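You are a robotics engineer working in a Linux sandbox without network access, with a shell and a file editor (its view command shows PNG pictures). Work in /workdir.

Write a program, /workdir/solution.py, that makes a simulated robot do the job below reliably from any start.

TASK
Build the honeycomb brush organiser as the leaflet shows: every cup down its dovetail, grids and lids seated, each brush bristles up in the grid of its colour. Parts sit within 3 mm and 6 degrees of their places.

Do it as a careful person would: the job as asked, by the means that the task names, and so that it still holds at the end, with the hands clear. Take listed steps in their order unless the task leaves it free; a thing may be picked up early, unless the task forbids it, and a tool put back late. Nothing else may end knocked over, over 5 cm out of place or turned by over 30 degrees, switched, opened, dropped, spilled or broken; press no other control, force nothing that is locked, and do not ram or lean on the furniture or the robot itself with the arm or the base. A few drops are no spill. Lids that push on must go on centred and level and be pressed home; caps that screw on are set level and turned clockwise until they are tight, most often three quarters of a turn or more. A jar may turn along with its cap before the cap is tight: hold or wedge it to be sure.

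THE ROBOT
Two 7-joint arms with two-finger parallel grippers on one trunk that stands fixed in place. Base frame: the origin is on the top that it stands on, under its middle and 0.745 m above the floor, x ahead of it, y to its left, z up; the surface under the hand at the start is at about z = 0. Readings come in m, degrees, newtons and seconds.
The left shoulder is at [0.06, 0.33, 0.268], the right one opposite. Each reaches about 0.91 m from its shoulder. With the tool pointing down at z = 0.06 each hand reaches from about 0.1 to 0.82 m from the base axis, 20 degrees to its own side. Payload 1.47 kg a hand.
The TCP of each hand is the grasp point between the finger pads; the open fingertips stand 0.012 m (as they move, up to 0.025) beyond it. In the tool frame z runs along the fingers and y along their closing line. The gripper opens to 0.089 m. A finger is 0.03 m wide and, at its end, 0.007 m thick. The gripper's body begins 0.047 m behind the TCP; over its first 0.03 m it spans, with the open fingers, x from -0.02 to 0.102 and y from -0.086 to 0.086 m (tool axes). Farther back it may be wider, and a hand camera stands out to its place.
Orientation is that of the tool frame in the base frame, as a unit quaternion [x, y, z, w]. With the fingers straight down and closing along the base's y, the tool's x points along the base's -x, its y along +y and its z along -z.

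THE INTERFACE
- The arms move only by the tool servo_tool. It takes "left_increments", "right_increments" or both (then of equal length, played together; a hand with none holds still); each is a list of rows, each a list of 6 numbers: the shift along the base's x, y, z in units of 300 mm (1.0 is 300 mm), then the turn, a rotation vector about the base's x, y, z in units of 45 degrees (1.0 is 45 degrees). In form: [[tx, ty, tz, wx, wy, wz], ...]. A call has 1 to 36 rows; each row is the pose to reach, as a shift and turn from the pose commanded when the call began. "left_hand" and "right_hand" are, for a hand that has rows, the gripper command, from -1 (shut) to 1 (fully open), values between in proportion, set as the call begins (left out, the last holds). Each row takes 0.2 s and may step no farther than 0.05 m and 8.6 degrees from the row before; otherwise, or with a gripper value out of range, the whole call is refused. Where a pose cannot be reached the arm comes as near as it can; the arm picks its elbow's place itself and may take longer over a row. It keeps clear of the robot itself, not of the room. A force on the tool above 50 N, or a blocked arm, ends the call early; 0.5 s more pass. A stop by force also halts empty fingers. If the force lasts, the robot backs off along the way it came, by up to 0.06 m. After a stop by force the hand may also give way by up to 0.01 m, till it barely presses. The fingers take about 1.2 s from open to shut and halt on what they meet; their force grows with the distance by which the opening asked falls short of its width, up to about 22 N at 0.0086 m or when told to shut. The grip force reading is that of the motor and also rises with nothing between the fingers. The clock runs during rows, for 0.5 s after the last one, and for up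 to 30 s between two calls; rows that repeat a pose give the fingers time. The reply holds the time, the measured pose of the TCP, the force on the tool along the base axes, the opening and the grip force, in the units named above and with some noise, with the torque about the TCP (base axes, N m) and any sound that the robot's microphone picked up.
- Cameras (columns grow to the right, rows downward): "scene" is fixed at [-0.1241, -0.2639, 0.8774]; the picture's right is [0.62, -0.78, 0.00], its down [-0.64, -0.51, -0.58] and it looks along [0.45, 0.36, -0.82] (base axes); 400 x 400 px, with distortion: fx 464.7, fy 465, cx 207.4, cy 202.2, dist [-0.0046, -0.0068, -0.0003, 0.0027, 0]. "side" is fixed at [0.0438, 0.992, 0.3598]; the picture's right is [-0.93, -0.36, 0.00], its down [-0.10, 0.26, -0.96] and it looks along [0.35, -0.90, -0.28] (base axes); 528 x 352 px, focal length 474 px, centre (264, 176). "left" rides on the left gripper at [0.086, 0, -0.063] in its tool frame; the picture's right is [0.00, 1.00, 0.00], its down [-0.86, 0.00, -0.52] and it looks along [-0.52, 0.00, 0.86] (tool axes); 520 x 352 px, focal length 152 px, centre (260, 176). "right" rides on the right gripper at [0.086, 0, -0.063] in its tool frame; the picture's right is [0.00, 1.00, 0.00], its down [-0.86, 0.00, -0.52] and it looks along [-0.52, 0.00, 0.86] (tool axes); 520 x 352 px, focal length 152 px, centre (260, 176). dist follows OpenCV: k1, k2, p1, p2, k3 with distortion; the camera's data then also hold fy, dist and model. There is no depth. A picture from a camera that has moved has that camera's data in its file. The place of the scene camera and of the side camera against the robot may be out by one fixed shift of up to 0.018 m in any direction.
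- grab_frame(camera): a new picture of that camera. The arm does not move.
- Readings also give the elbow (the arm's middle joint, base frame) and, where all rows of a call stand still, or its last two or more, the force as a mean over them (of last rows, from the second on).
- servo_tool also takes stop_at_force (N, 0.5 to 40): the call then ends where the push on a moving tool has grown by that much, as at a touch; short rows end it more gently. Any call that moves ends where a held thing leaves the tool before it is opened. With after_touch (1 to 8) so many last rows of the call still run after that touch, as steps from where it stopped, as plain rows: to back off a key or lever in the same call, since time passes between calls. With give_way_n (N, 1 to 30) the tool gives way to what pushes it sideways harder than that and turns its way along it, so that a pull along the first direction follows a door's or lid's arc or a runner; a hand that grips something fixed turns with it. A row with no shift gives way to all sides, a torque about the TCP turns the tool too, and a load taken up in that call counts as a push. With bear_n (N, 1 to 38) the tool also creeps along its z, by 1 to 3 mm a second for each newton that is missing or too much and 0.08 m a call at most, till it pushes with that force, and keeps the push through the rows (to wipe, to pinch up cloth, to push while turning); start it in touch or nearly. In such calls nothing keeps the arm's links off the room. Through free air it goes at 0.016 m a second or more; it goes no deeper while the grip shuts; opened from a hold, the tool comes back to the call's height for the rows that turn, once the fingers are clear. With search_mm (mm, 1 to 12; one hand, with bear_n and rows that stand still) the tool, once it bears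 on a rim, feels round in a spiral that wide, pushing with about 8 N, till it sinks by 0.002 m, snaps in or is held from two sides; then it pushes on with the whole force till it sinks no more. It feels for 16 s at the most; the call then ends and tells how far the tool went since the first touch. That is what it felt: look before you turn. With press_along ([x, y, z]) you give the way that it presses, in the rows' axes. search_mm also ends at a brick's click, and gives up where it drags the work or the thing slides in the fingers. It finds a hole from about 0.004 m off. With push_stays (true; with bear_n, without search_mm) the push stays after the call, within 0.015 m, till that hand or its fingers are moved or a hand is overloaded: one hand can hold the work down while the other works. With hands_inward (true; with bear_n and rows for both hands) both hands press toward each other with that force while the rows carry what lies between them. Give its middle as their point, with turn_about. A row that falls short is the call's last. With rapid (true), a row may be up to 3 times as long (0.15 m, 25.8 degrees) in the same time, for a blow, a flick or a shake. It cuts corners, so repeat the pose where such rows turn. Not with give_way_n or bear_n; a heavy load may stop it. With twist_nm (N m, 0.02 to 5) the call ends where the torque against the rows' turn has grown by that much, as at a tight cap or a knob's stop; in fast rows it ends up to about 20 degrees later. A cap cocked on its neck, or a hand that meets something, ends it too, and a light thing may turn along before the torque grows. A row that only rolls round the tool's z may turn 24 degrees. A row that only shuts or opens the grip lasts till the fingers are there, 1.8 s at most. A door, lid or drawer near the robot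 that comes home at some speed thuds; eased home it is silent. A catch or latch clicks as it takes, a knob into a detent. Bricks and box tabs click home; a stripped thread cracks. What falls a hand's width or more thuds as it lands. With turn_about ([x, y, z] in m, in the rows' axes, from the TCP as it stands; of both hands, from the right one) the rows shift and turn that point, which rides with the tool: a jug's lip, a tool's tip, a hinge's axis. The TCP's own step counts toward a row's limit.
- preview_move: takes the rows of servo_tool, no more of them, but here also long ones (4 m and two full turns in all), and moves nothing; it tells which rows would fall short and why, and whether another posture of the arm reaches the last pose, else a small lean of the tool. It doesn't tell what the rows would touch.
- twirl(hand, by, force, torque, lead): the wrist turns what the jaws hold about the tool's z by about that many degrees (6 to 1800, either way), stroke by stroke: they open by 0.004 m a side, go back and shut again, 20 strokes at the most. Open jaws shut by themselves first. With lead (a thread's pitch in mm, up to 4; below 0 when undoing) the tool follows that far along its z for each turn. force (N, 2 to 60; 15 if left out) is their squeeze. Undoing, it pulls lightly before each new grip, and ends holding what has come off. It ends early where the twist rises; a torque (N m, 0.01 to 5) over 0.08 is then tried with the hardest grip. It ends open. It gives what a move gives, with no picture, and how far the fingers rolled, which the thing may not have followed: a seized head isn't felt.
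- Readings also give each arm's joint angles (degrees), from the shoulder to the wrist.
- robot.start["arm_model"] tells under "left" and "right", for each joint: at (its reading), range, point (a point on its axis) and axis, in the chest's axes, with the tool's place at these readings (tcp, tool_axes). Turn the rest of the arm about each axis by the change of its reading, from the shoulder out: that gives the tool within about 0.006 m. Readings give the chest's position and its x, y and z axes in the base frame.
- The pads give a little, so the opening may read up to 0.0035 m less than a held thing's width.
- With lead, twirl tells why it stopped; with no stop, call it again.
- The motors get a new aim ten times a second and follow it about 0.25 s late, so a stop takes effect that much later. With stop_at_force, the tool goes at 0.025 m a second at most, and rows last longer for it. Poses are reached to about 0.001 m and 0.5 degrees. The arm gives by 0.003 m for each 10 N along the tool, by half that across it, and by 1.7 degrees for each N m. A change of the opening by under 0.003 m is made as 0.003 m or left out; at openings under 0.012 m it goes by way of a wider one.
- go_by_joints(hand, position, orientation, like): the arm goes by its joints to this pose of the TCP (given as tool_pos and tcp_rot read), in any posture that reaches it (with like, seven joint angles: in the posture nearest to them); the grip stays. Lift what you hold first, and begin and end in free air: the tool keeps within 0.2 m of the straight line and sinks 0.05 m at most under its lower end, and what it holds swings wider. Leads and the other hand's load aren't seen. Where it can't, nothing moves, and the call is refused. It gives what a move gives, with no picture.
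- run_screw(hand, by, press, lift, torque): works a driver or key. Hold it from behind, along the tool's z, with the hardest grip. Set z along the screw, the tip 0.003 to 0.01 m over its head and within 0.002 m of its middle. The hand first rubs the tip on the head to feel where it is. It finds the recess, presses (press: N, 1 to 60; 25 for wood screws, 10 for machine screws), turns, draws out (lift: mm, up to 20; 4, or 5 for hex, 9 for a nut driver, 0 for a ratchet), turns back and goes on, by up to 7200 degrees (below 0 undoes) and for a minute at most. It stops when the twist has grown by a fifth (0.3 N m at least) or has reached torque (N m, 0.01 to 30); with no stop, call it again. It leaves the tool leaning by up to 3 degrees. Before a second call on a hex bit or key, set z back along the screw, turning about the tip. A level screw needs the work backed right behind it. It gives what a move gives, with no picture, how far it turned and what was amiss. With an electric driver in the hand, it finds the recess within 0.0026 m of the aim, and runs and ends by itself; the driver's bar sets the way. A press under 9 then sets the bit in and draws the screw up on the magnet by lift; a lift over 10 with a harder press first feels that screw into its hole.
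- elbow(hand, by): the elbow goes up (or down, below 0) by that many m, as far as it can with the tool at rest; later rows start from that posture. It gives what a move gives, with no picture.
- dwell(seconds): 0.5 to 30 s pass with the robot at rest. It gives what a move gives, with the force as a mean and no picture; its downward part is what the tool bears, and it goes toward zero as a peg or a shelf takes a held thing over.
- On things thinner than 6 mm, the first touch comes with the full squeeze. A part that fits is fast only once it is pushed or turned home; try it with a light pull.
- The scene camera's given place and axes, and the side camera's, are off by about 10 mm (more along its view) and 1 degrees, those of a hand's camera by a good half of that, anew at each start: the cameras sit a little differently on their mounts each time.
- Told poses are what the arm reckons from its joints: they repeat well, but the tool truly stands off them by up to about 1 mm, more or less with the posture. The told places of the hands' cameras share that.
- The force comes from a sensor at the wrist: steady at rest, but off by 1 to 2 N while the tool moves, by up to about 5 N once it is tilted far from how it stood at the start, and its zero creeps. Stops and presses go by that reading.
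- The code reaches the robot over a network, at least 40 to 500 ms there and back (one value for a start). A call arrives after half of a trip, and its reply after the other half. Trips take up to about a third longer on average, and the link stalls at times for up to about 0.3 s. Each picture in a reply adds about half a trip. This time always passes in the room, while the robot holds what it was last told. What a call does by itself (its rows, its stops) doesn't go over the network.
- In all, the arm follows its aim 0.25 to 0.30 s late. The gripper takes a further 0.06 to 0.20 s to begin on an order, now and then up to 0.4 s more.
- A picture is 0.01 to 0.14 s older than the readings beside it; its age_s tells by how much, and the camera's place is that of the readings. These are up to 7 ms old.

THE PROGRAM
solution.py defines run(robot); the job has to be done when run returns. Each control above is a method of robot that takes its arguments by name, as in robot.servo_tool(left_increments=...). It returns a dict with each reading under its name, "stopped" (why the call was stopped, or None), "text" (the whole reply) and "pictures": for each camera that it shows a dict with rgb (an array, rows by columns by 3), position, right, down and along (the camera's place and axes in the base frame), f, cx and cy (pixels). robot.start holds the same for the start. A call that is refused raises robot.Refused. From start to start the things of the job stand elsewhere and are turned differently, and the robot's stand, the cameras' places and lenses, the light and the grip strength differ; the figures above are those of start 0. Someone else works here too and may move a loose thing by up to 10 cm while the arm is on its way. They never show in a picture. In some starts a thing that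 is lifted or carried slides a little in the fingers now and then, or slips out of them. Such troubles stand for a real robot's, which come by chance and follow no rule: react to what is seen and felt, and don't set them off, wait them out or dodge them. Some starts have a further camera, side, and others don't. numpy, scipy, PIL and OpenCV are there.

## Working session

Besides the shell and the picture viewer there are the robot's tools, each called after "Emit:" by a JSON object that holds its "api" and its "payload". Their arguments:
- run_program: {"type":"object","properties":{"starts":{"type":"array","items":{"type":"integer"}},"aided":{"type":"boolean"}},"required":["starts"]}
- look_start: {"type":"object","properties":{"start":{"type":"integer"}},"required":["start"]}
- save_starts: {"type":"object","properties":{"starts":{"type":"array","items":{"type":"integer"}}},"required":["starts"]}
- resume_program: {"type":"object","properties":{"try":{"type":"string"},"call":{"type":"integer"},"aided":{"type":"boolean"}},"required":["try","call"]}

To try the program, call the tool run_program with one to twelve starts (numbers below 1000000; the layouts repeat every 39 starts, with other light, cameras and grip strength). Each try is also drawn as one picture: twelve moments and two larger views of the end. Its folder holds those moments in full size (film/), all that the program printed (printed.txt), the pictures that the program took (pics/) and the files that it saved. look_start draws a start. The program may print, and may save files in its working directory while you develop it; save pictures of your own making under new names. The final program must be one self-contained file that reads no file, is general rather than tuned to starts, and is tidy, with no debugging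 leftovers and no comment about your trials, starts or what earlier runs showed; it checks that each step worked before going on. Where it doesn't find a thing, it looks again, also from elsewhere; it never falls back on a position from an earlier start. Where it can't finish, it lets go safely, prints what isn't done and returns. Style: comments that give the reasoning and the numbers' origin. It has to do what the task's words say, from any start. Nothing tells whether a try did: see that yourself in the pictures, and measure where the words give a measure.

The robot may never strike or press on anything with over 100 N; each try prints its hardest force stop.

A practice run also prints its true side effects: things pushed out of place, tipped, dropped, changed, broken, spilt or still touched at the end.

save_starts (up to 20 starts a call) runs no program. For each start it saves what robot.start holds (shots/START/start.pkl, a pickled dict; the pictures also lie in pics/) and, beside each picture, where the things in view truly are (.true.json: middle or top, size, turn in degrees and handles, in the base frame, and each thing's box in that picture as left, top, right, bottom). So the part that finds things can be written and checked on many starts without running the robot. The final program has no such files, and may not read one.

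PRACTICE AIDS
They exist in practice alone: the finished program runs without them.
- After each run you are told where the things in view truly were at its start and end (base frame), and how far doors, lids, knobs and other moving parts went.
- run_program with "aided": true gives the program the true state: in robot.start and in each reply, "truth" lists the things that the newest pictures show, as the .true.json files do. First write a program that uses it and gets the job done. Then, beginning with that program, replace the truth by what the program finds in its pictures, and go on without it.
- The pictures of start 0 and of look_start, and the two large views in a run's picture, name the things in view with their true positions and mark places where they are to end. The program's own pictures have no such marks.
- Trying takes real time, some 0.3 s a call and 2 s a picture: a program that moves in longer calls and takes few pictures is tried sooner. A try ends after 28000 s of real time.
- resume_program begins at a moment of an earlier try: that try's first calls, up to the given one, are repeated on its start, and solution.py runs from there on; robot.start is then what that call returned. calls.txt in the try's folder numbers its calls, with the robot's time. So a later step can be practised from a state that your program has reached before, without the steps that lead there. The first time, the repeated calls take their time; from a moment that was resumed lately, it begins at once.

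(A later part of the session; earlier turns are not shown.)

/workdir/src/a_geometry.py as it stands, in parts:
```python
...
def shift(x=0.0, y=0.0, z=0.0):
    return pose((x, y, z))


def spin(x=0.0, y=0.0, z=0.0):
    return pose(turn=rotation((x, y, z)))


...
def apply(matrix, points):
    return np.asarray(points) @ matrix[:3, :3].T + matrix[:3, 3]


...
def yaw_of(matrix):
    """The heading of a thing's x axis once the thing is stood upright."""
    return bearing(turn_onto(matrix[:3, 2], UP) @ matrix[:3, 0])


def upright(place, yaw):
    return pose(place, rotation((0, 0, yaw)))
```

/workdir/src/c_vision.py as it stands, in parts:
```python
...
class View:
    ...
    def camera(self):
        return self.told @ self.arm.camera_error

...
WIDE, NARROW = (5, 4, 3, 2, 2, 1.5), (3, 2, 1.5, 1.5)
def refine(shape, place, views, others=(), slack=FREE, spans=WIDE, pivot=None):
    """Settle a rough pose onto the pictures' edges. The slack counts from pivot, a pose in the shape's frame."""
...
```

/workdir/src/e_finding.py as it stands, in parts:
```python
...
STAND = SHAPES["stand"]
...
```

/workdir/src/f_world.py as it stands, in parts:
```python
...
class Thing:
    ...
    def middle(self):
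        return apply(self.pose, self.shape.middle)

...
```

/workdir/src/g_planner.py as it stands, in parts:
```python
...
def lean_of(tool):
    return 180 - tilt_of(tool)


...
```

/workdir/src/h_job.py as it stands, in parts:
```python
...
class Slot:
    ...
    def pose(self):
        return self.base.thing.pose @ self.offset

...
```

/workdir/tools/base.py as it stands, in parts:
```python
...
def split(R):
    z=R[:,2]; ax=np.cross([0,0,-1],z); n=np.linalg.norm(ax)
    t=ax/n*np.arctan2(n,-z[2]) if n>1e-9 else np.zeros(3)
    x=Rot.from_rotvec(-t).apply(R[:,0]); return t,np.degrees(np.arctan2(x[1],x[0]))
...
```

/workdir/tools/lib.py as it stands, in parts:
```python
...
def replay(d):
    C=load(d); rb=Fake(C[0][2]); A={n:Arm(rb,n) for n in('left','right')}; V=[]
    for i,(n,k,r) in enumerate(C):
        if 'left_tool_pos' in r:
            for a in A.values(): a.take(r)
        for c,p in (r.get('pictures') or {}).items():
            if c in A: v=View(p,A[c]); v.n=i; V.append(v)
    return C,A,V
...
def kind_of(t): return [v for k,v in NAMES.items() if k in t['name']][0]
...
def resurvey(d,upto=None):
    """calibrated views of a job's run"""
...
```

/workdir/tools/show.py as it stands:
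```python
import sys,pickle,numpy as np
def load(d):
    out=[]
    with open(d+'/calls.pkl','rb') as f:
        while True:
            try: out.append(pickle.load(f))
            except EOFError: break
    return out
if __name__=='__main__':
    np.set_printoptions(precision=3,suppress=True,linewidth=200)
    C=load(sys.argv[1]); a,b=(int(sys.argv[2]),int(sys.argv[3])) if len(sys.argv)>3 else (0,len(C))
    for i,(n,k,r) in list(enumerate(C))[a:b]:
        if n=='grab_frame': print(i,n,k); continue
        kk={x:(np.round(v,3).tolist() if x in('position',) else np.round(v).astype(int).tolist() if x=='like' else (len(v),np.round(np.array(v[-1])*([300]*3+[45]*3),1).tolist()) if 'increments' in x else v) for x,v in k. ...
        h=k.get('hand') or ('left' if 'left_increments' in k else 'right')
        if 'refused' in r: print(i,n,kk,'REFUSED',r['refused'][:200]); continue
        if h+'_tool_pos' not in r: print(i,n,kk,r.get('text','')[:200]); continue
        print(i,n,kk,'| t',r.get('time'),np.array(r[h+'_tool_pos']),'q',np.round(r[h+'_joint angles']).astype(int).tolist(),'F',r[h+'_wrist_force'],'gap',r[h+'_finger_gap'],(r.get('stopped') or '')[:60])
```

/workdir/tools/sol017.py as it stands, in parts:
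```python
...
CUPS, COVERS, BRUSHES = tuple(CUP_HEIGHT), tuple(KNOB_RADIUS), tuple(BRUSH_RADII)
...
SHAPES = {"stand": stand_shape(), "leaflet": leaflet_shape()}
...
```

```bash
cd /workdir && cat tools/trace.py; cat tools/rel.py; cat tools/held.py; sed -n 1,140p src/b_shapes.py
```

```text
from lib import *
d=sys.argv[1]; pat=sys.argv[2]; C=load(d); last={}
now=0
for n,k,r in C:
    now=r.get('time',now)
    tr=[t for t in r.get('truth') or () if pat in t['name']] if n=='grab_frame' else []
    st=[t for t in C[0][2]['truth'] if 'stand' in t['name']][0]
    for t in tr:
        c=np.array(t['centre'])
        if np.linalg.norm((c-st['centre'])[:2])<.075 and c[2]<.112:
            key=[q for q in last if q[0]==t['name'] and np.linalg.norm(np.array(q[1])-c)<.008]
            key=key[0] if key else (t['name'],tuple(c))
            val=(tuple(c),t['tilt'])
            if last.get(key)!=val: print('%.0f'%now,t['name'][:12],c,'t',t['tilt'],'new'*(key not in last)); last[key]=val
from lib import *
for d in sys.argv[1:]:
    C=load(d); now=0; prev=None
    for n,k,r in C:
        now=r.get('time',now)
        if n=='servo_tool' and 'truth' in r:
            h=[s for s in('left','right') if s+'_hand' in k]
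            if h and prev and abs(prev[h[0]+'_finger_gap']-.0099)<.001 and .014<r[h[0]+'_finger_gap']<.018:
                tp=np.array(r[h[0]+'_tool_pos']); B=[t for t in prev['truth'] if t['name'].endswith('brush')]
                if B:
                    a=min(B,key=lambda t:np.linalg.norm((tp-t['centre'])[:2])+(t['centre'][2]<.0965)*.015); b=min([t for t in r['truth'] if t['name']==a['name']],key=lambda t:np.linalg.norm(np.subtract(t['centre'],a['centre'])))
                    print(d[-7:],now,h[0][0],a['name'][:6],a['centre'],a['tilt'],'->',(np.subtract(b['centre'],a['centre'])*1000).round(),b['tilt'],prev[h[0]+'_wrist_force'])
            prev=r
from lib import *
d=sys.argv[1]; ts=list(map(float,sys.argv[2:]))
C,A,V,stand=resurvey(d)
ims=[]
for t in ts:
    v=min(V,key=lambda v:abs(v.t-t)); ims.append(v.rgb[10:290,190:330])
montage(ims,'v/a.png',4,3)


# ----------------------------------------------------------------------------
# Shapes. The sizes are the kit's, measured on its parts. Every part has its
# origin in the middle of its foot and z upward; a cup has its rail on +x.
# ----------------------------------------------------------------------------
FLAT = 0.0255           # half the width across flats of cup, lid, grid and hub
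MOUTH = 0.023           # the same inside a cup
CUP_HEIGHT = {"tall": 0.092, "medium": 0.070, "low": 0.048}
CUP_FLOOR = 0.003
PLATE_TOP, HUB_TOP = 0.012, 0.072
SEAT_RADIUS = 0.0529    # hub axis to cup axis, in the middle of the dovetail's 1.3 mm of play
PLUG, LID_TOP, KNOB_TOP = 0.009, 0.012, 0.027
KNOB_RADIUS = {"lid": 0.0075, "black grid": 0.006, "purple grid": 0.006}
HOLE_RING, HOLE_RADIUS = 0.0131, 0.0063
HOLE_ANGLES = (30, 150, 270)
BRUSH_LENGTH = 0.160
HANDLE, FERRULE_WIDTH = 0.0046, 0.010     # the handle's radius; what the jaws read on the ferrule
HEAD_RADIUS = {"black brush": 0.0055, "purple brush": 0.008}
BOARD_TOP, RACK_TOP = 0.008, 0.050
COLOUR = {"tall": "pink", "medium": "tan", "low": "green", "lid": "white", "black grid": "dark grey",
          "purple grid": "purple", "black brush": "black", "purple brush": "purple"}
CUPS, COVERS, BRUSHES = tuple(CUP_HEIGHT), tuple(KNOB_RADIUS), tuple(HEAD_RADIUS)


def polygon(radius, corners, first=0.0):
    return np.array([heading(first + 360 * k / corners)[:2] for k in range(corners)]) * radius


def hexagon(flat):
    return polygon(flat / np.cos(np.pi / 6), 6, 30)


def rectangle(x0, x1, y0, y1):
    return np.array([(x0, y0), (x1, y0), (x1, y1), (x0, y1)])


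def turned(outline, angle):
    return np.asarray(outline) @ rotation((0, 0, angle))[:2, :2].T


def sides(outline):
    return zip(outline, np.roll(outline, -1, axis=0))


class Shape:
    """A thing as the program knows it.

    marks:  points on its edges, each with the edge's direction and a weight
    rods:   cones about z, whose outline depends on where they are seen from
    solids: convex bodies, as planes, that hide what lies behind them
    skin:   points on its surface that the hand has to keep clear of
    paint:  for each of its colours, points that show that colour from all round
    """

    def __init__(self):
        self.marks, self.rods, self.solids, self.skin, self.paint = [], [], [], [], {}

    def line(self, a, b, count, weight=1.0):
        a, b = np.array(a, float), np.array(b, float)
        for share in (np.arange(count) + 0.75) / (count + 0.5):
            self.marks.append([*(a + (b - a) * share), *unit(b - a), weight])

    def ring(self, outline, z, count, weight=1.0):
        for a, b in sides(outline):
            self.line([*a, z], [*b, z], count, weight)

    def circle(self, radius, z, count, weight=1.0, middle=(0, 0, 0)):
        for angle in np.arange(count) * 360 / count:
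            self.marks.append([*(heading(angle) * radius + middle + UP * z), *heading(angle + 90), weight])

    def posts(self, outline, z0, z1, count, weight=1.0):
        for corner in outline:
            self.line([*corner, z0], [*corner, z1], count, weight)

    def solid(self, outline, z0, z1):
        planes = [[0, 0, 1, -z1], [0, 0, -1, z0]]
        for a, b in sides(np.asarray(outline, float)):
            normal = unit([b[1] - a[1], a[0] - b[0]])
            normal *= np.sign(normal @ (a - np.mean(outline, axis=0)))
            planes.append([*normal, 0, -normal @ a])
        self.solids.append(planes)

    def wall(self, outline, z0, z1, step=0.004):
        for a, b in sides(np.asarray(outline, float)):
            for point in np.linspace(a, b, int(np.linalg.norm(b - a) / step) + 1, endpoint=False):
                self.skin += [[*point, z] for z in np.linspace(z0, z1, int((z1 - z0) / step) + 2)]

    def done(self):
        most = max((len(planes) for planes in self.solids), default=1)
        self.solids = np.array([p + p[:1] * (most - len(p)) for p in self.solids], np.float32).reshape(-1, most, 4)
        self.solids[..., 3] += 1e-4     # shrunk a hair, so that no edge is hidden by its own body
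        self.marks = np.array(self.marks, float).reshape(-1, 7)
        self.skin = np.array(self.skin, float).reshape(-1, 3)
        cloud = np.vstack([self.skin, self.marks[:, :3]])
        self.middle = (cloud.min(axis=0) + cloud.max(axis=0)) / 2
        self.reach = np.linalg.norm(cloud - self.middle, axis=1).max()
        return self

    def edges(self, eye):
        """The marks, with those of the rods' outlines as seen from eye."""
        found = [self.marks]
        for r0, z0, r1, z1, count, weight in self.rods:
            share = ((np.arange(count) + 0.75) / (count + 0.5))[:, None]
            slope = (r1 - r0) / (z1 - z0)
            cosine = (r0 + slope * (eye[2] - z0)) / max(np.hypot(*eye[:2]), 1e-6)
            for side in (1, -1) if abs(cosine) < 0.95 else ():
                out = heading(bearing(eye) + side * np.degrees(np.arccos(cosine)))
                a, b = out * r0 + UP * z0, out * r1 + UP * z1
                found.append(np.hstack([a + (b - a) * share, np.tile([*unit(b - a), weight], (count, 1))]))
        return np.vstack(found)

    def hides(self, eye, points):
        """Which lines of sight from eye to the points pass through the body."""
        planes = self.solids.transpose(1, 0, 2)
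        start = (planes[..., :3] @ eye.astype(np.float32) + planes[..., 3])[..., None]
        end = planes[..., :3] @ points.T.astype(np.float32) + planes[..., 3:]
        with np.errstate(all="ignore"):
            crossing = start / (start - end)
        enters = np.where(start > 0, np.where(end > 0, 2, crossing), 0).max(axis=0)
        leaves = np.where((start <= 0) & (end > 0), crossing, 1).min(axis=0)
        return (enters < leaves).any(axis=0)


class Compound:
    """Shapes, each with its pose, that are fitted as one."""

    def __init__(self, parts):
        self.parts, self.middle, self.reach = parts, np.zeros(3), 0.2

    def edges(self, eye):
        found = [(shape.edges(apply(inverse(place), eye)), place) for shape, place in self.parts]
        return np.vstack([np.hstack([apply(place, marks[:, :3]), marks[:, 3:6] @ place[:3, :3].T, marks[:, 6:]])
                          for marks, place in found])

    def hides(self, eye, points):
        return np.any([shape.hides(apply(inverse(place), eye), apply(inverse(place), points))
                       for shape, place in self.parts], axis=0)
```

```bash
cd /workdir && sed -n 140,312p src/b_shapes.py
```

```text
def stand_shape():
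    """A round plate and a hollow hub, whose corner posts form six dovetail slots."""
    shape = Shape()
    bore, back, mouth, root = 0.0163, 0.0199, 0.0062, 0.0101
    corner = FLAT * np.tan(np.pi / 6)
    slot = np.array([(FLAT, -corner), (FLAT, -mouth), (back, -root), (back, root), (FLAT, mouth), (FLAT, corner)])
    shape.ring(hexagon(bore), HUB_TOP, 5)
    shape.ring(hexagon(bore), PLATE_TOP, 2, 0.3)
    shape.circle(0.09, PLATE_TOP - 0.001, 48, 0.3)
    shape.solid(polygon(0.088, 6), 0, PLATE_TOP - 0.002)
    for angle in range(0, 360, 60):
        face = turned(slot, angle)
        for a, b, count in zip(face, face[1:], (2, 1, 4, 1, 2)):
            shape.line([*a, HUB_TOP], [*b, HUB_TOP], count, 1.0 if count != 2 else 0.6)
        shape.posts(face[[1, 4]], PLATE_TOP, HUB_TOP, 4, 0.6)
        shape.solid(turned(rectangle(bore, back, -0.0113, 0.0113), angle), PLATE_TOP, HUB_TOP)
        shape.solid(np.vstack([face[3:], turned(slot[1:3], angle + 60)]), PLATE_TOP, HUB_TOP)
    shape.wall(hexagon(FLAT), PLATE_TOP, HUB_TOP)
    shape.wall(hexagon(bore), HUB_TOP - 0.001, HUB_TOP)
    for radius in (0.09, 0.075, 0.06, 0.045):
        shape.wall(polygon(radius, 24), PLATE_TOP - 0.001, PLATE_TOP, 0.01)
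    return shape.done()


RAIL = np.array([(FLAT, -0.0044), (0.0317, -0.0078), (0.0317, 0.0078), (FLAT, 0.0044)])
RAIL_TOP = 0.042


def add_rail(shape):
    for a, b, count in zip(RAIL, RAIL[1:], (1, 4, 1)):
        shape.line([*a, RAIL_TOP], [*b, RAIL_TOP], count)
    shape.posts(RAIL[1:3], 0.002, RAIL_TOP, 7)
    shape.solid(RAIL, 0.002, RAIL_TOP)
    shape.wall(RAIL, 0.0, RAIL_TOP)
    return shape


def cup_shape(kind):
    """A cup's body, alike from all six sides. A 1.5 mm chamfer runs round its foot."""
    shape, height = Shape(), CUP_HEIGHT[kind]
    shape.ring(hexagon(FLAT), height, 5)
    shape.ring(hexagon(MOUTH), height, 5)
    shape.ring(hexagon(FLAT), 0.0015, 4, 0.6)
    shape.ring(hexagon(MOUTH), CUP_FLOOR, 3, 0.5)
    shape.posts(hexagon(FLAT), 0.0015, height, int(height / 0.009))
    for angle in range(0, 360, 60):
        # The walls overlap at the corners, so that no line of sight slips through a seam.
        wall = [(MOUTH, -0.0161), (FLAT, -0.0147), (FLAT, 0.0147), (MOUTH, 0.0161)]
        shape.solid(turned(wall, angle), 0.0015, height)
    shape.solid(hexagon(MOUTH + 0.001), 0, CUP_FLOOR)
    shape.wall(hexagon(FLAT), 0, height)
    for flat in (0.021, 0.014, 0.007):      # no finger is to go into it
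        shape.wall(hexagon(flat), height - 0.001, height)
    shape.paint[COLOUR[kind]] = np.array([(*point, z) for point in polygon(0.014, 3) for z in (0.012, height - 0.008)])
    return shape


def cover_shape(kind):
    """A lid or a grid: a plug, a plate and a round knob; a grid has three holes as well."""
    shape, knob = Shape(), KNOB_RADIUS[kind]
    shape.ring(hexagon(FLAT - 0.0002), LID_TOP, 6)
    shape.ring(hexagon(FLAT - 0.0002), PLUG, 2, 0.3)
    shape.ring(hexagon(0.021), 0, 3, 0.4)
    shape.circle(knob - 0.0003, KNOB_TOP - 0.0003, 12, 0.7)
    shape.circle(knob, LID_TOP, 10, 0.7)
    shape.rods.append((knob, LID_TOP, knob, KNOB_TOP, 3, 0.7))
    for angle in HOLE_ANGLES if kind != "lid" else ():
        shape.circle(HOLE_RADIUS, LID_TOP, 10, 0.8, heading(angle) * HOLE_RING)
    shape.solid(hexagon(FLAT - 0.0002), PLUG, LID_TOP)
    shape.solid(hexagon(0.021), 0, PLUG)
    shape.solid(polygon(knob - 0.0004, 8), LID_TOP, KNOB_TOP - 0.0003)
    shape.wall(hexagon(FLAT), PLUG, LID_TOP)
    shape.wall(hexagon(0.015), LID_TOP - 0.001, LID_TOP)
    shape.wall(hexagon(0.022), 0, 0.001)
    shape.wall(polygon(knob, 10), LID_TOP, KNOB_TOP)
    shape.paint["warm"] = np.array([(0, 0, 0.018), (0, 0, 0.022)])
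    shape.paint[COLOUR[kind]] = np.array([(*point, LID_TOP) for point in polygon(0.0195, 6)])
    return shape.done()


FERRULE = (0.112, 0.136)


def brush_shape(kind):
    """A handle with a tapered end, a copper ferrule and an egg-shaped head."""
    shape, head = Shape(), HEAD_RADIUS[kind]
    profile = [(0.0027, 0.002), (HANDLE, 0.023), (HANDLE, FERRULE[0]), (HANDLE, FERRULE[1]),
               (head, 0.146), (0.9 * head, 0.153)]
    for ((r0, z0), (r1, z1)), count in zip(zip(profile, profile[1:]), (3, 12, 4, 2, 1)):
        shape.rods.append((r0, z0, r1, z1, count, 1.0))
        shape.solid(polygon(min(r0, r1) * 0.98, 6), z0, z1)
        shape.wall(polygon(max(r0, r1), 8), z0, z1, 0.005)
    for z in FERRULE:
        shape.circle(HANDLE, z, 10, 0.7)
    shape.wall(polygon(0.6 * head, 6), BRUSH_LENGTH - 0.001, BRUSH_LENGTH)
    shape.paint["copper"] = np.outer((0.119, 0.124, 0.129), UP)
    shape.paint[COLOUR[kind]] = np.outer((0.07, 0.08, 0.09, 0.1), UP)
    return shape.done()


def leaflet_shape():
    """An A3 board, printed with two rows of four panels. It faces -x."""
    shape, half, height = Shape(), 0.213, 0.305
    for y in (-half, -0.104, 0, 0.104, half):
        shape.line((0, y, 0), (0, y, 0.27), 14)
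    for z in (0, 0.14, height):
        shape.line((0, -half, z), (0, half, z), 24)
    for angle in range(0, 360, 15):     # the disc of the view from above
        out, along = heading(angle), heading(angle + 90)
        shape.marks.append([0, 0.046 * out[0] - 0.155, 0.046 * out[1] + 0.064, 0, *along[:2], 1])
    shape.solid(rectangle(0, 0.02, -half, half), 0, height)
    shape.skin = [(0, y, z) for y in np.linspace(-half, half, 72) for z in np.linspace(0, height, 52)]
    return shape.done()


def prism_shape(outline, z0, z1, step=0.01):
    """A plain obstacle."""
    shape = Shape()
    shape.solid(outline, z0, z1)
    middle = np.mean(outline, axis=0)
    shape.wall(outline, z0, z1, step)
    for share in (0.7, 0.4, 0.1):
        shape.wall(middle + (outline - middle) * share, z1 - 0.001, z1, step)
    return shape.done()


SHAPES = {"stand": stand_shape(), "leaflet": leaflet_shape()}
SHAPES.update({kind: add_rail(cup_shape(kind)).done() for kind in CUPS})
SHAPES.update({kind: cover_shape(kind) for kind in COVERS})
SHAPES.update({kind: brush_shape(kind) for kind in BRUSHES})
PLAIN_CUPS = {kind: cup_shape(kind).done() for kind in CUPS}
RAIL_ALONE = add_rail(Shape()).done()


# ----------------------------------------------------------------------------
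# The gripper, in the tool frame.
# ----------------------------------------------------------------------------
FULL_OPENING = 0.089
MOUNT = pose((0.086, 0, -0.063), spin(y=-31.2)[:3, :3] @ spin(z=90)[:3, :3])    # the hand camera as told


def fingertip(gap):
    """How far the tips stand beyond the TCP: they swing on 55 mm links, from 12 mm (open) to 25 mm."""
    return np.sqrt(0.055 ** 2 - (gap / 2 - 0.009) ** 2) - 0.030


def hand_boxes(gap):
    """The hand as boxes, each [low corner, high corner]. The first four are the fingers."""
    tip, y = fingertip(gap), gap / 2
    one_side = [[(-0.015, y, tip - 0.05), (0.015, y + 0.007, tip)],                      # pad
                [(-0.009, y + 0.007, tip - 0.05), (0.009, y + 0.013, tip - 0.009)],      # its backing
                [(-0.015, y + 0.002, -0.06), (0.015, y + 0.021, tip - 0.046)],           # inner link
                [(-0.009, y + 0.013, -0.06), (0.009, y + 0.034, tip - 0.040)],           # outer link
                [(-0.009, y + 0.030, -0.10), (0.009, y + 0.050, tip - 0.054)]]
    boxes = []
    for low, high in one_side:
        boxes += [[low, high], [(low[0], -high[1], low[2]), (high[0], -low[1], high[2])]]
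    boxes += [[(-0.021, -0.05, -0.08), (0.021, 0.05, -0.047)],      # body, widening toward the wrist
              [(-0.038, -0.05, -0.25), (0.038, 0.05, -0.075)],
              [(-0.060, -0.025, -0.13), (-0.030, 0.025, -0.075)],   # box on its back
              [(0.030, -0.008, -0.125), (0.095, 0.008, -0.065)],    # camera bracket
              [(0.068, -0.020, -0.090), (0.112, 0.020, -0.045)]]    # camera
    return np.array(boxes)


def hand_shape(gap):
    """What the hand hides from its own camera, with 1 mm to spare."""
    shape = Shape()
    for low, high in hand_boxes(gap)[:12] + np.array([-0.001, 0.001])[:, None]:
        shape.solid(rectangle(low[0], high[0], low[1], high[1]), low[2], high[2])
        shape.skin += [low, high]
    return shape.done()
```

```bash
cd /workdir && cat > tools/seq.py <<'EOF'
from lib import *
d=sys.argv[1]; t0,t1=map(float,sys.argv[2:4]); pats=sys.argv[4].split(',') if len(sys.argv)>4 else []; C=load(d); now=0; last={}
for i,(n,k,r) in enumerate(C):
    now=r.get('time',now)
    if not t0<=now<=t1: continue
    h=k.get('hand') or k.get('camera') or ('left' if 'left_increments' in k else 'right')
    if 'refused' in r: print(i,n,'REFUSED'); continue
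    if h+'_tool_pos' not in r: continue
    o={a:b for a,b in k.items() if a in('stop_at_force','give_way_n','left_hand','right_hand')}
    T=pose(r[h+'_tool_pos'],Rotation.from_quat(r[h+'_tcp_rot']).as_matrix())
    s=''
    for t in r.get('truth') or ():
        if any(p in t['name'] for p in pats) and np.linalg.norm((np.array(t['centre'])-T[:3,3])[:2])<.13:
            e='%s%s y%d t%d'%(t['name'][:4],(np.array(t['centre'])*1000).round().astype(int).tolist(),t['yaw'],t['tilt'])
            if e not in last: s+=' '+e
            last[e]=1
    print(i,'%.1f'%now,n[:5],h[0],(T[:3,3]*1000).round(1),'y%.1f l%.1f'%(yaw_of(T),lean_of(T)),'F',np.round(r[h+'_wrist_force'],1),'g%.1f'%(1000*r[h+'_finger_gap']),' '.join('%s=%.2g'%(a[:4],b) for a,b in o.items()),'STOP' if r.get('stopped') else '',s)
EOF
./py tools/seq.py runs/021_start25 215 232 tall,stand; echo; ./py tools/seq.py runs/021_start25 314 347 tall,stand
```

```text
114 215.9 go_by l [351.  182.8 206.5] y-120.4 l60.2 F [-0.2 -0.1 -1. ] g52.4    hone[300, 200, 36] y-90 t0 tall[342, 175, 176] y-28 t1
117 218.1 servo l [355.2 179.9 155.9] y-121.0 l59.4 F [-0.1  0.  -0.5] g52.4    tall[347, 172, 125] y-28 t0
119 219.4 servo l [355.5 180.2 154.9] y-122.6 l58.6 F [-0.1 -0.2 -1.2] g52.4 stop=5   tall[347, 173, 124] y-28 t1
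120 220.5 servo l [350.3 182.4 154.8] y-122.6 l58.5 F [-0.3 -0.2 -1.1] g52.1    tall[342, 175, 124] y-28 t1
121 223.4 servo l [350.8 182.4 103.3] y-122.6 l58.5 F [-0.2  0.3 -0.7] g52.1 stop=5   tall[342, 175, 72] y-29 t2
122 225.0 servo l [350.7 182.4 103.1] y-121.8 l58.6 F [-0.4 -0.2 -0.3] g56.6 left=0.28   tall[344, 176, 58] y-28 t0
123 227.1 servo l [377.9 228.2 135. ] y-121.8 l58.6 F [-0.4 -0.2 -0.5] g56.6   
124 228.9 servo l [378.3 227.8 216.1] y-121.8 l58.6 F [-0.4 -0.4 -0.5] g56.6   
126 231.0 go_by l [273.5 390.2 161.5] y-156.4 l15.1 F [ 0.2 -0.2  0. ] g56.6    tall[190, 356, 51] y117 t42

161 314.3 servo l [437.8 303.4 234.9] y-18.9 l0.7 F [ 0.   0.2 -0.5] g51.3    tall[431, 301, 178] y1 t0
162 316.1 go_by l [347.8 230.3 233.7] y53.1 l0.3 F [-0.2  0.3 -0.4] g51.3    hone[300, 200, 36] y-90 t0 tall[343, 225, 177] y30 t1 tall[344, 176, 58] y-28 t0
165 318.0 servo l [355.7 229.3 214.6] y14.3 l0.9 F [-0.2  0.2 -0.5] g51.3    tall[350, 224, 158] y28 t0
167 320.0 servo l [355.8 229.9 202.9] y16.3 l0.8 F [-0.3  0.6  0.6] g51.3 stop=5 STOP  tall[350, 225, 146] y28 t0
168 320.9 servo l [355.8 229.9 202.9] y16.3 l0.8 F [-0.1  0.4  0.4] g51.3 left=-1  
169 322.2 servo l [355.4 229.9 233.7] y28.1 l0.9 F [-0.1  0.  -0.3] g51.3    tall[350, 225, 177] y28 t0
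170 323.1 go_by l [349.5 227.7 233.2] y-0.0 l0.3 F [-0.2 -0.2 -0.5] g51.3    tall[345, 223, 176] y29 t0
173 324.9 servo l [354.5 230.1 214.5] y31.9 l0.8 F [-0.1 -0.3 -0.2] g51.3    tall[349, 225, 158] y28 t0
175 326.9 servo l [355.8 230.1 202.9] y31.9 l0.8 F [-0.3  0.4  0.8] g51.3 stop=5 STOP 
176 327.8 servo l [355.8 230.1 202.9] y31.9 l0.8 F [-0.1  0.2  0.4] g51.3 left=-1  
177 329.1 servo l [355.7 229.9 234. ] y31.9 l0.8 F [-0.1 -0.1 -0.5] g51.3    tall[351, 225, 177] y28 t0
178 330.0 go_by l [349.5 226.8 233. ] y31.9 l0.8 F [ 0.  -0.2 -0.4] g51.3    tall[344, 222, 176] y28 t0
181 331.9 servo l [355.  229.6 214.9] y0.0 l0.3 F [-0.1  0.  -0.3] g51.3    tall[350, 225, 158] y28 t1
183 334.4 servo l [354.8 230.2 181.3] y-0.0 l0.3 F [ 0.   0.3 -0.4] g51.3 stop=5   tall[350, 225, 124] y27 t0
184 335.5 servo l [350.8 226.5 181.3] y-36.9 l1.1 F [ 0.4  0.9 -0.3] g51.3    tall[345, 222, 124] y27 t0 tall[343, 174, 58] y-32 t0
185 336.6 servo l [349.6 227.2 182.3] y16.3 l0.8 F [ 0.   0.2 -0.6] g51.3    tall[345, 222, 125] y28 t0
186 339.1 servo l [348.9 228.  145. ] y-31.9 l0.8 F [-1.9  1.9 -1.6] g51.3 stop=5 STOP  tall[343, 223, 88] y28 t0
187 340.4 servo l [349.1 227.9 134.3] y-36.9 l1.1 F [-3.   3.1  2.1] g51.3 stop=12 give=2   tall[344, 223, 78] y28 t0
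188 342.1 servo l [349.2 227.8 134.3] y-36.9 l1.1 F [-0.2 -0.2  0.4] g57.4 left=0.28   tall[343, 226, 58] y31 t0
189 343.6 servo l [349.9 227.  158.2] y16.3 l0.8 F [-0.3 -0.2  0.1] g57.4   
190 344.7 servo l [349.7 227.2 169.2] y16.3 l0.8 F [ 0.  -0.5 -0.1] g57.4   
192 345.9 go_by l [341.9 224.8 180. ] y61.5 l4.9 F [-0.1 -0.3  0.2] g57.4   
```

```bash
cd /workdir && ls shots | wc -l; cat > /tmp/b1.py <<'EOF'
from lib import *
def quality(rgb):
    g=rgb.astype(np.float32).mean(axis=2)
    def grad(s):
        b=cv2.GaussianBlur(g,(0,0),s) if s else g
        return np.hypot(cv2.Sobel(b,cv2.CV_32F,1,0,scale=1/8),cv2.Sobel(b,cv2.CV_32F,0,1,scale=1/8))
    a,b=grad(0),grad(1.5)
    m=(b>np.percentile(b,98))&(b>=cv2.dilate(b,np.ones((3,3)))*.97)
    a=cv2.dilate(a,np.ones((3,3)))
    R=np.median(a[m]/b[m]); s=1.5/np.sqrt(R*R-1)
    t=16*np.sqrt(rgb+np.float32(8))
    hp=t-cv2.GaussianBlur(t,(0,0),1.5)
    flat=grad(3)<np.percentile(grad(3),40)
    return s,hp[flat].std(),np.median(g)
out=[]
for d in sorted(glob.glob('shots/*'),key=lambda d:int(d.split('/')[1])):
    st=pickle.load(open(d+'/start.pkl','rb'))
    out.append('%s L %.2f n%.1f %3.0f R %.2f n%.1f %3.0f'%(d[6:].rjust(3),*quality(st['pictures']['left']['rgb']),*quality(st['pictures']['right']['rgb'])))
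for k in range(0,len(out),3): print(' | '.join(out[k:k+3]))
EOF
./py /tmp/b1.py; grep -h "calibrated" runs/021_start*/printed.txt | cut -c1-40; ls -d runs/021_*
```

```text
39
  0 L 0.69 n2.4 122 R 0.95 n1.4 124 |   1 L 0.57 n2.8 120 R 0.88 n1.4 110 |   2 L 0.77 n2.1 133 R 0.81 n1.8 139
  3 L 0.81 n2.1 128 R 0.76 n2.0  94 |   4 L 0.67 n2.8 117 R 0.75 n2.0  99 |   5 L 0.81 n1.9 170 R 0.64 n3.0 105
  6 L 0.93 n1.8 109 R 0.67 n2.9 130 |   7 L 0.83 n1.6  93 R 0.86 n1.7 111 |   8 L 0.86 n2.0 118 R 0.75 n2.3  98
  9 L 0.68 n2.0 105 R 0.85 n1.8 114 |  10 L 0.60 n3.9 143 R 1.03 n1.0 103 |  11 L 0.65 n3.5 119 R 0.88 n1.8 117
 12 L 0.60 n3.8 142 R 0.76 n2.4 124 |  13 L 0.76 n1.9 140 R 0.73 n2.4 146 |  14 L 0.76 n2.2 107 R 0.64 n2.3  99
 15 L 0.75 n2.2 111 R 0.73 n1.9 100 |  16 L 0.69 n2.7 125 R 0.70 n2.3 107 |  17 L 0.77 n2.2 121 R 0.75 n1.8  89
 18 L 0.63 n2.6 112 R 0.64 n2.5  99 |  19 L 0.84 n2.2 100 R 1.03 n1.3 104 |  20 L 0.78 n2.0 128 R 0.90 n1.4 133
 21 L 0.80 n2.1 139 R 0.75 n2.3 141 |  22 L 0.90 n1.3 110 R 0.64 n2.3 114 |  23 L 0.73 n2.2 112 R 0.86 n2.2 102
 24 L 0.70 n2.3 131 R 0.86 n1.7 144 |  25 L 1.11 n1.3 118 R 0.74 n2.4 136 |  26 L 0.79 n2.2 146 R 0.78 n1.6 129
 27 L 0.75 n2.4 112 R 0.63 n2.6 113 |  28 L 0.73 n2.0 108 R 0.77 n1.9  86 |  29 L 0.92 n1.3 118 R 0.94 n2.1 124
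 30 L 0.80 n1.7 113 R 1.08 n1.9 102 |  31 L 0.95 n1.5 121 R 0.72 n2.8 119 |  32 L 1.12 n1.3 142 R 0.74 n2.3 131
 33 L 0.71 n3.2 102 R 0.80 n1.7 107 |  34 L 0.74 n2.8  93 R 0.78 n2.3  94 |  35 L 0.81 n2.2 132 R 0.69 n2.3 114
 36 L 0.61 n4.2 125 R 0.77 n2.0 114 |  37 L 0.78 n1.8 126 R 0.92 n2.0 115 |  38 L 0.64 n2.6 124 R 0.87 n2.2 116
36 calibrated left 8 0.80 (0.322 0.224 0
65 calibrated right 5 0.70 (0.322 0.224 
39 calibrated left 5 0.79 (0.204 0.120 0
65 calibrated right 5 0.83 (0.205 0.120 
40 calibrated left 8 0.71 (0.365 0.211 0
71 calibrated right 4 0.84 (0.364 0.211 
38 calibrated left 8 0.64 (0.300 0.200 0
69 calibrated right 5 0.82 (0.300 0.200 
40 calibrated left 7 0.84 (0.264 0.268 0
81 calibrated right 4 0.78 (0.264 0.269 
51 calibrated left 6 0.83 (0.201 0.187 0
90 calibrated right 5 0.80 (0.201 0.187 
38 calibrated left 6 0.70 (0.346 0.193 0
68 calibrated right 5 0.85 (0.346 0.193 
37 calibrated left 6 0.82 (0.211 0.188 0
72 calibrated right 5 0.74 (0.211 0.188 
runs/021_start11
runs/021_start14
runs/021_start22
runs/021_start25
runs/021_start36
runs/021_start4
runs/021_start5
runs/021_start9
```

```bash
cd /workdir && cat > /tmp/b2.py <<'EOF'
from lib import *
def blur_of(rgb):
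    grey=np.float32(rgb).mean(axis=2)
    fine,coarse=(np.hypot(*np.gradient(cv2.GaussianBlur(grey,(0,0),s))) for s in (0.5,1.5))
    ridge=(coarse>np.percentile(coarse,98))&(coarse>=0.97*ndimage.maximum_filter(coarse,3))
    R=np.median(ndimage.maximum_filter(fine,3)[ridge]/coarse[ridge])
    return R, np.sqrt(max(0,(1.5**2-R*R*.25)/(R*R-1)))
for d in sys.argv[1:]:
    C,A,V=replay(d)
    for a in A.values():
        s=np.array([blur_of(v.rgb) for v in V if v.arm is a])
        print(d[-7:],a.name,len(s),'start %.2f'%s[0,1],np.percentile(s[:,1],(5,25,50,75,95)).round(2),'first9',np.median(s[:9,1]).round(2))
EOF
./py /tmp/b2.py runs/021_start{25,22,4,36,11,9}
```

```text
start25 left 155 start 1.00 [1.01 1.03 1.04 1.05 1.09] first9 1.02
start25 right 15 start 0.54 [0.53 0.54 0.55 0.56 0.58] first9 0.55
start22 left 164 start 0.75 [0.76 0.78 0.79 0.8  0.84] first9 0.76
start22 right 15 start 0.35 [0.35 0.38 0.41 0.41 0.43] first9 0.41
_start4 left 172 start 0.42 [0.45 0.48 0.5  0.52 0.55] first9 0.47
_start4 right 15 start 0.55 [0.53 0.54 0.55 0.56 0.56] first9 0.55
start36 left 116 start 0.33 [0.34 0.4  0.44 0.48 0.52] first9 0.41
start36 right 11 start 0.59 [0.59 0.6  0.6  0.62 0.63] first9 0.6
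start11 left 143 start 0.39 [0.4  0.44 0.47 0.5  0.53] first9 0.44
start11 right 17 start 0.74 [0.75 0.77 0.78 0.79 0.79] first9 0.78
_start9 left 166 start 0.43 [0.42 0.45 0.46 0.5  0.54] first9 0.45
_start9 right 37 start 0.69 [0.69 0.71 0.72 0.73 0.74] first9 0.72
```

```bash
cd /workdir && cp -r src src_bak_021 && cat > /tmp/b3.py <<'EOF'
from lib import *
def blur_of(rgb):
    grey=np.float32(rgb).mean(axis=2)
    fine,coarse=(np.hypot(*np.gradient(cv2.GaussianBlur(grey,(0,0),s))) for s in (0.5,1.5))
    ridge=(coarse>np.percentile(coarse,98))&(coarse>=0.97*ndimage.maximum_filter(coarse,3))
    R=np.median(ndimage.maximum_filter(fine,3)[ridge]/coarse[ridge])
    return np.sqrt(max(0,(1.5**2-R*R*.25)/(R*R-1)))
def tones(v,target):
    if target is None: return cv2.GaussianBlur(16*np.sqrt(v.rgb+np.float32(8)),(0,0),.6)
    ex=blur_of(v.rgb)**2-target**2; im=np.float32(v.rgb)
    soft=cv2.GaussianBlur(im,(0,0),np.sqrt(abs(ex))+1e-3)
    return 16*np.sqrt(np.maximum(soft if ex<0 else 2*im-soft,0)+8)
def true_items(tr):
    items=[]
    for t in tr:
        k=kind_of(t); c=np.array(t['centre'])
        if t['tilt']>1: continue
        if k=='stand': items.append((k,STAND,upright(c*[1,1,0],t['yaw']))); continue
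        items.append((k,SHAPES[k],upright(c,t['yaw']+(180 if k in CUPS else 0))@shift(-.0031 if k in CUPS else 0,0,-SHAPES[k].middle[2])))
    return items
if __name__=='__main__':
  for d in sys.argv[1:]:
    C,A,V,stand=resurvey(d)
    V=[v for v in V if v.arm.name=='left' and v.t>100 and not C[v.n][2]['snap']['held']][::3]
    for target in (None,.9,.8,.7,.6):
        res={}
        for v in V:
            v.fields={'tones':tones(v,target)}
            items=true_items(C[v.n][2]['truth'])
            for k,s,p in items:
                if np.linalg.norm(v.camera[:3,3]-apply(p,s.middle))>.26: continue
                o=[(s2,p2) for _,s2,p2 in items if p2 is not p]
                f=refine(s,p,[v],o,(2,2,.01,.01,.01,.01 if k in BRUSHES else 2),NARROW)
                if f.seen<30: continue
                w=refine(s,p@shift(.009,.007,0)@spin(z=25),[v],o,(2,2,.01,.01,.01,2),NARROW)
                g='cup' if k in CUPS else 'cover' if k in COVERS else 'brush' if k in BRUSHES else k
                res.setdefault(g,[]).append((f.support,w.support,np.linalg.norm((f.pose-p)[:2,3])*1000))
        print(d[-7:],target,' | '.join('%s %d %.2f/%.2f e%.2f'%(g,len(r),*np.median(r,axis=0)[:2],np.sqrt(np.mean(np.array(r)[:,2]**2))) for g,r in sorted(res.items())))
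EOF
./py /tmp/b3.py runs/021_start{25,22,36}
```

```text
start25 None cup 51 0.48/0.19 e0.92 | stand 9 0.59/0.22 e0.52
start25 0.9 cup 51 0.53/0.24 e0.85 | stand 9 0.63/0.27 e0.50
start25 0.8 cup 51 0.55/0.26 e0.84 | stand 9 0.64/0.29 e0.50
start25 0.7 cup 51 0.56/0.26 e0.84 | stand 9 0.64/0.29 e0.49
start25 0.6 cup 51 0.56/0.27 e0.83 | stand 9 0.64/0.31 e0.50
start22 None brush 35 0.62/0.34 e1.54 | cover 8 0.59/0.25 e1.40 | cup 29 0.56/0.17 e0.92 | stand 7 0.75/0.23 e0.94
start22 0.9 brush 36 0.62/0.37 e1.48 | cover 8 0.60/0.28 e1.38 | cup 29 0.58/0.21 e0.93 | stand 7 0.75/0.26 e0.97
start22 0.8 brush 35 0.63/0.37 e1.45 | cover 8 0.61/0.30 e1.37 | cup 29 0.59/0.21 e0.93 | stand 7 0.76/0.29 e0.98
start22 0.7 brush 35 0.63/0.37 e1.43 | cover 8 0.62/0.30 e1.37 | cup 29 0.60/0.22 e0.92 | stand 7 0.76/0.29 e0.98
start22 0.6 brush 35 0.62/0.38 e1.36 | cover 8 0.64/0.32 e1.30 | cup 29 0.62/0.25 e0.92 | stand 7 0.76/0.33 e0.98
start36 None brush 6 0.70/0.37 e0.98 | cover 34 0.77/0.29 e1.49 | cup 54 0.71/0.24 e0.69 | stand 13 0.86/0.30 e0.95
start36 0.9 brush 6 0.66/0.32 e1.09 | cover 34 0.70/0.24 e1.46 | cup 54 0.66/0.20 e0.76 | stand 13 0.84/0.26 e0.97
start36 0.8 brush 6 0.67/0.35 e1.04 | cover 34 0.74/0.27 e1.48 | cup 54 0.70/0.24 e0.69 | stand 13 0.86/0.28 e0.96
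start36 0.7 brush 6 0.68/0.38 e1.02 | cover 35 0.78/0.30 e1.51 | cup 54 0.74/0.27 e0.68 | stand 13 0.87/0.33 e0.95
start36 0.6 brush 6 0.70/0.43 e0.98 | cover 35 0.80/0.36 e1.33 | cup 54 0.76/0.33 e0.65 | stand 13 0.88/0.39 e0.94
```

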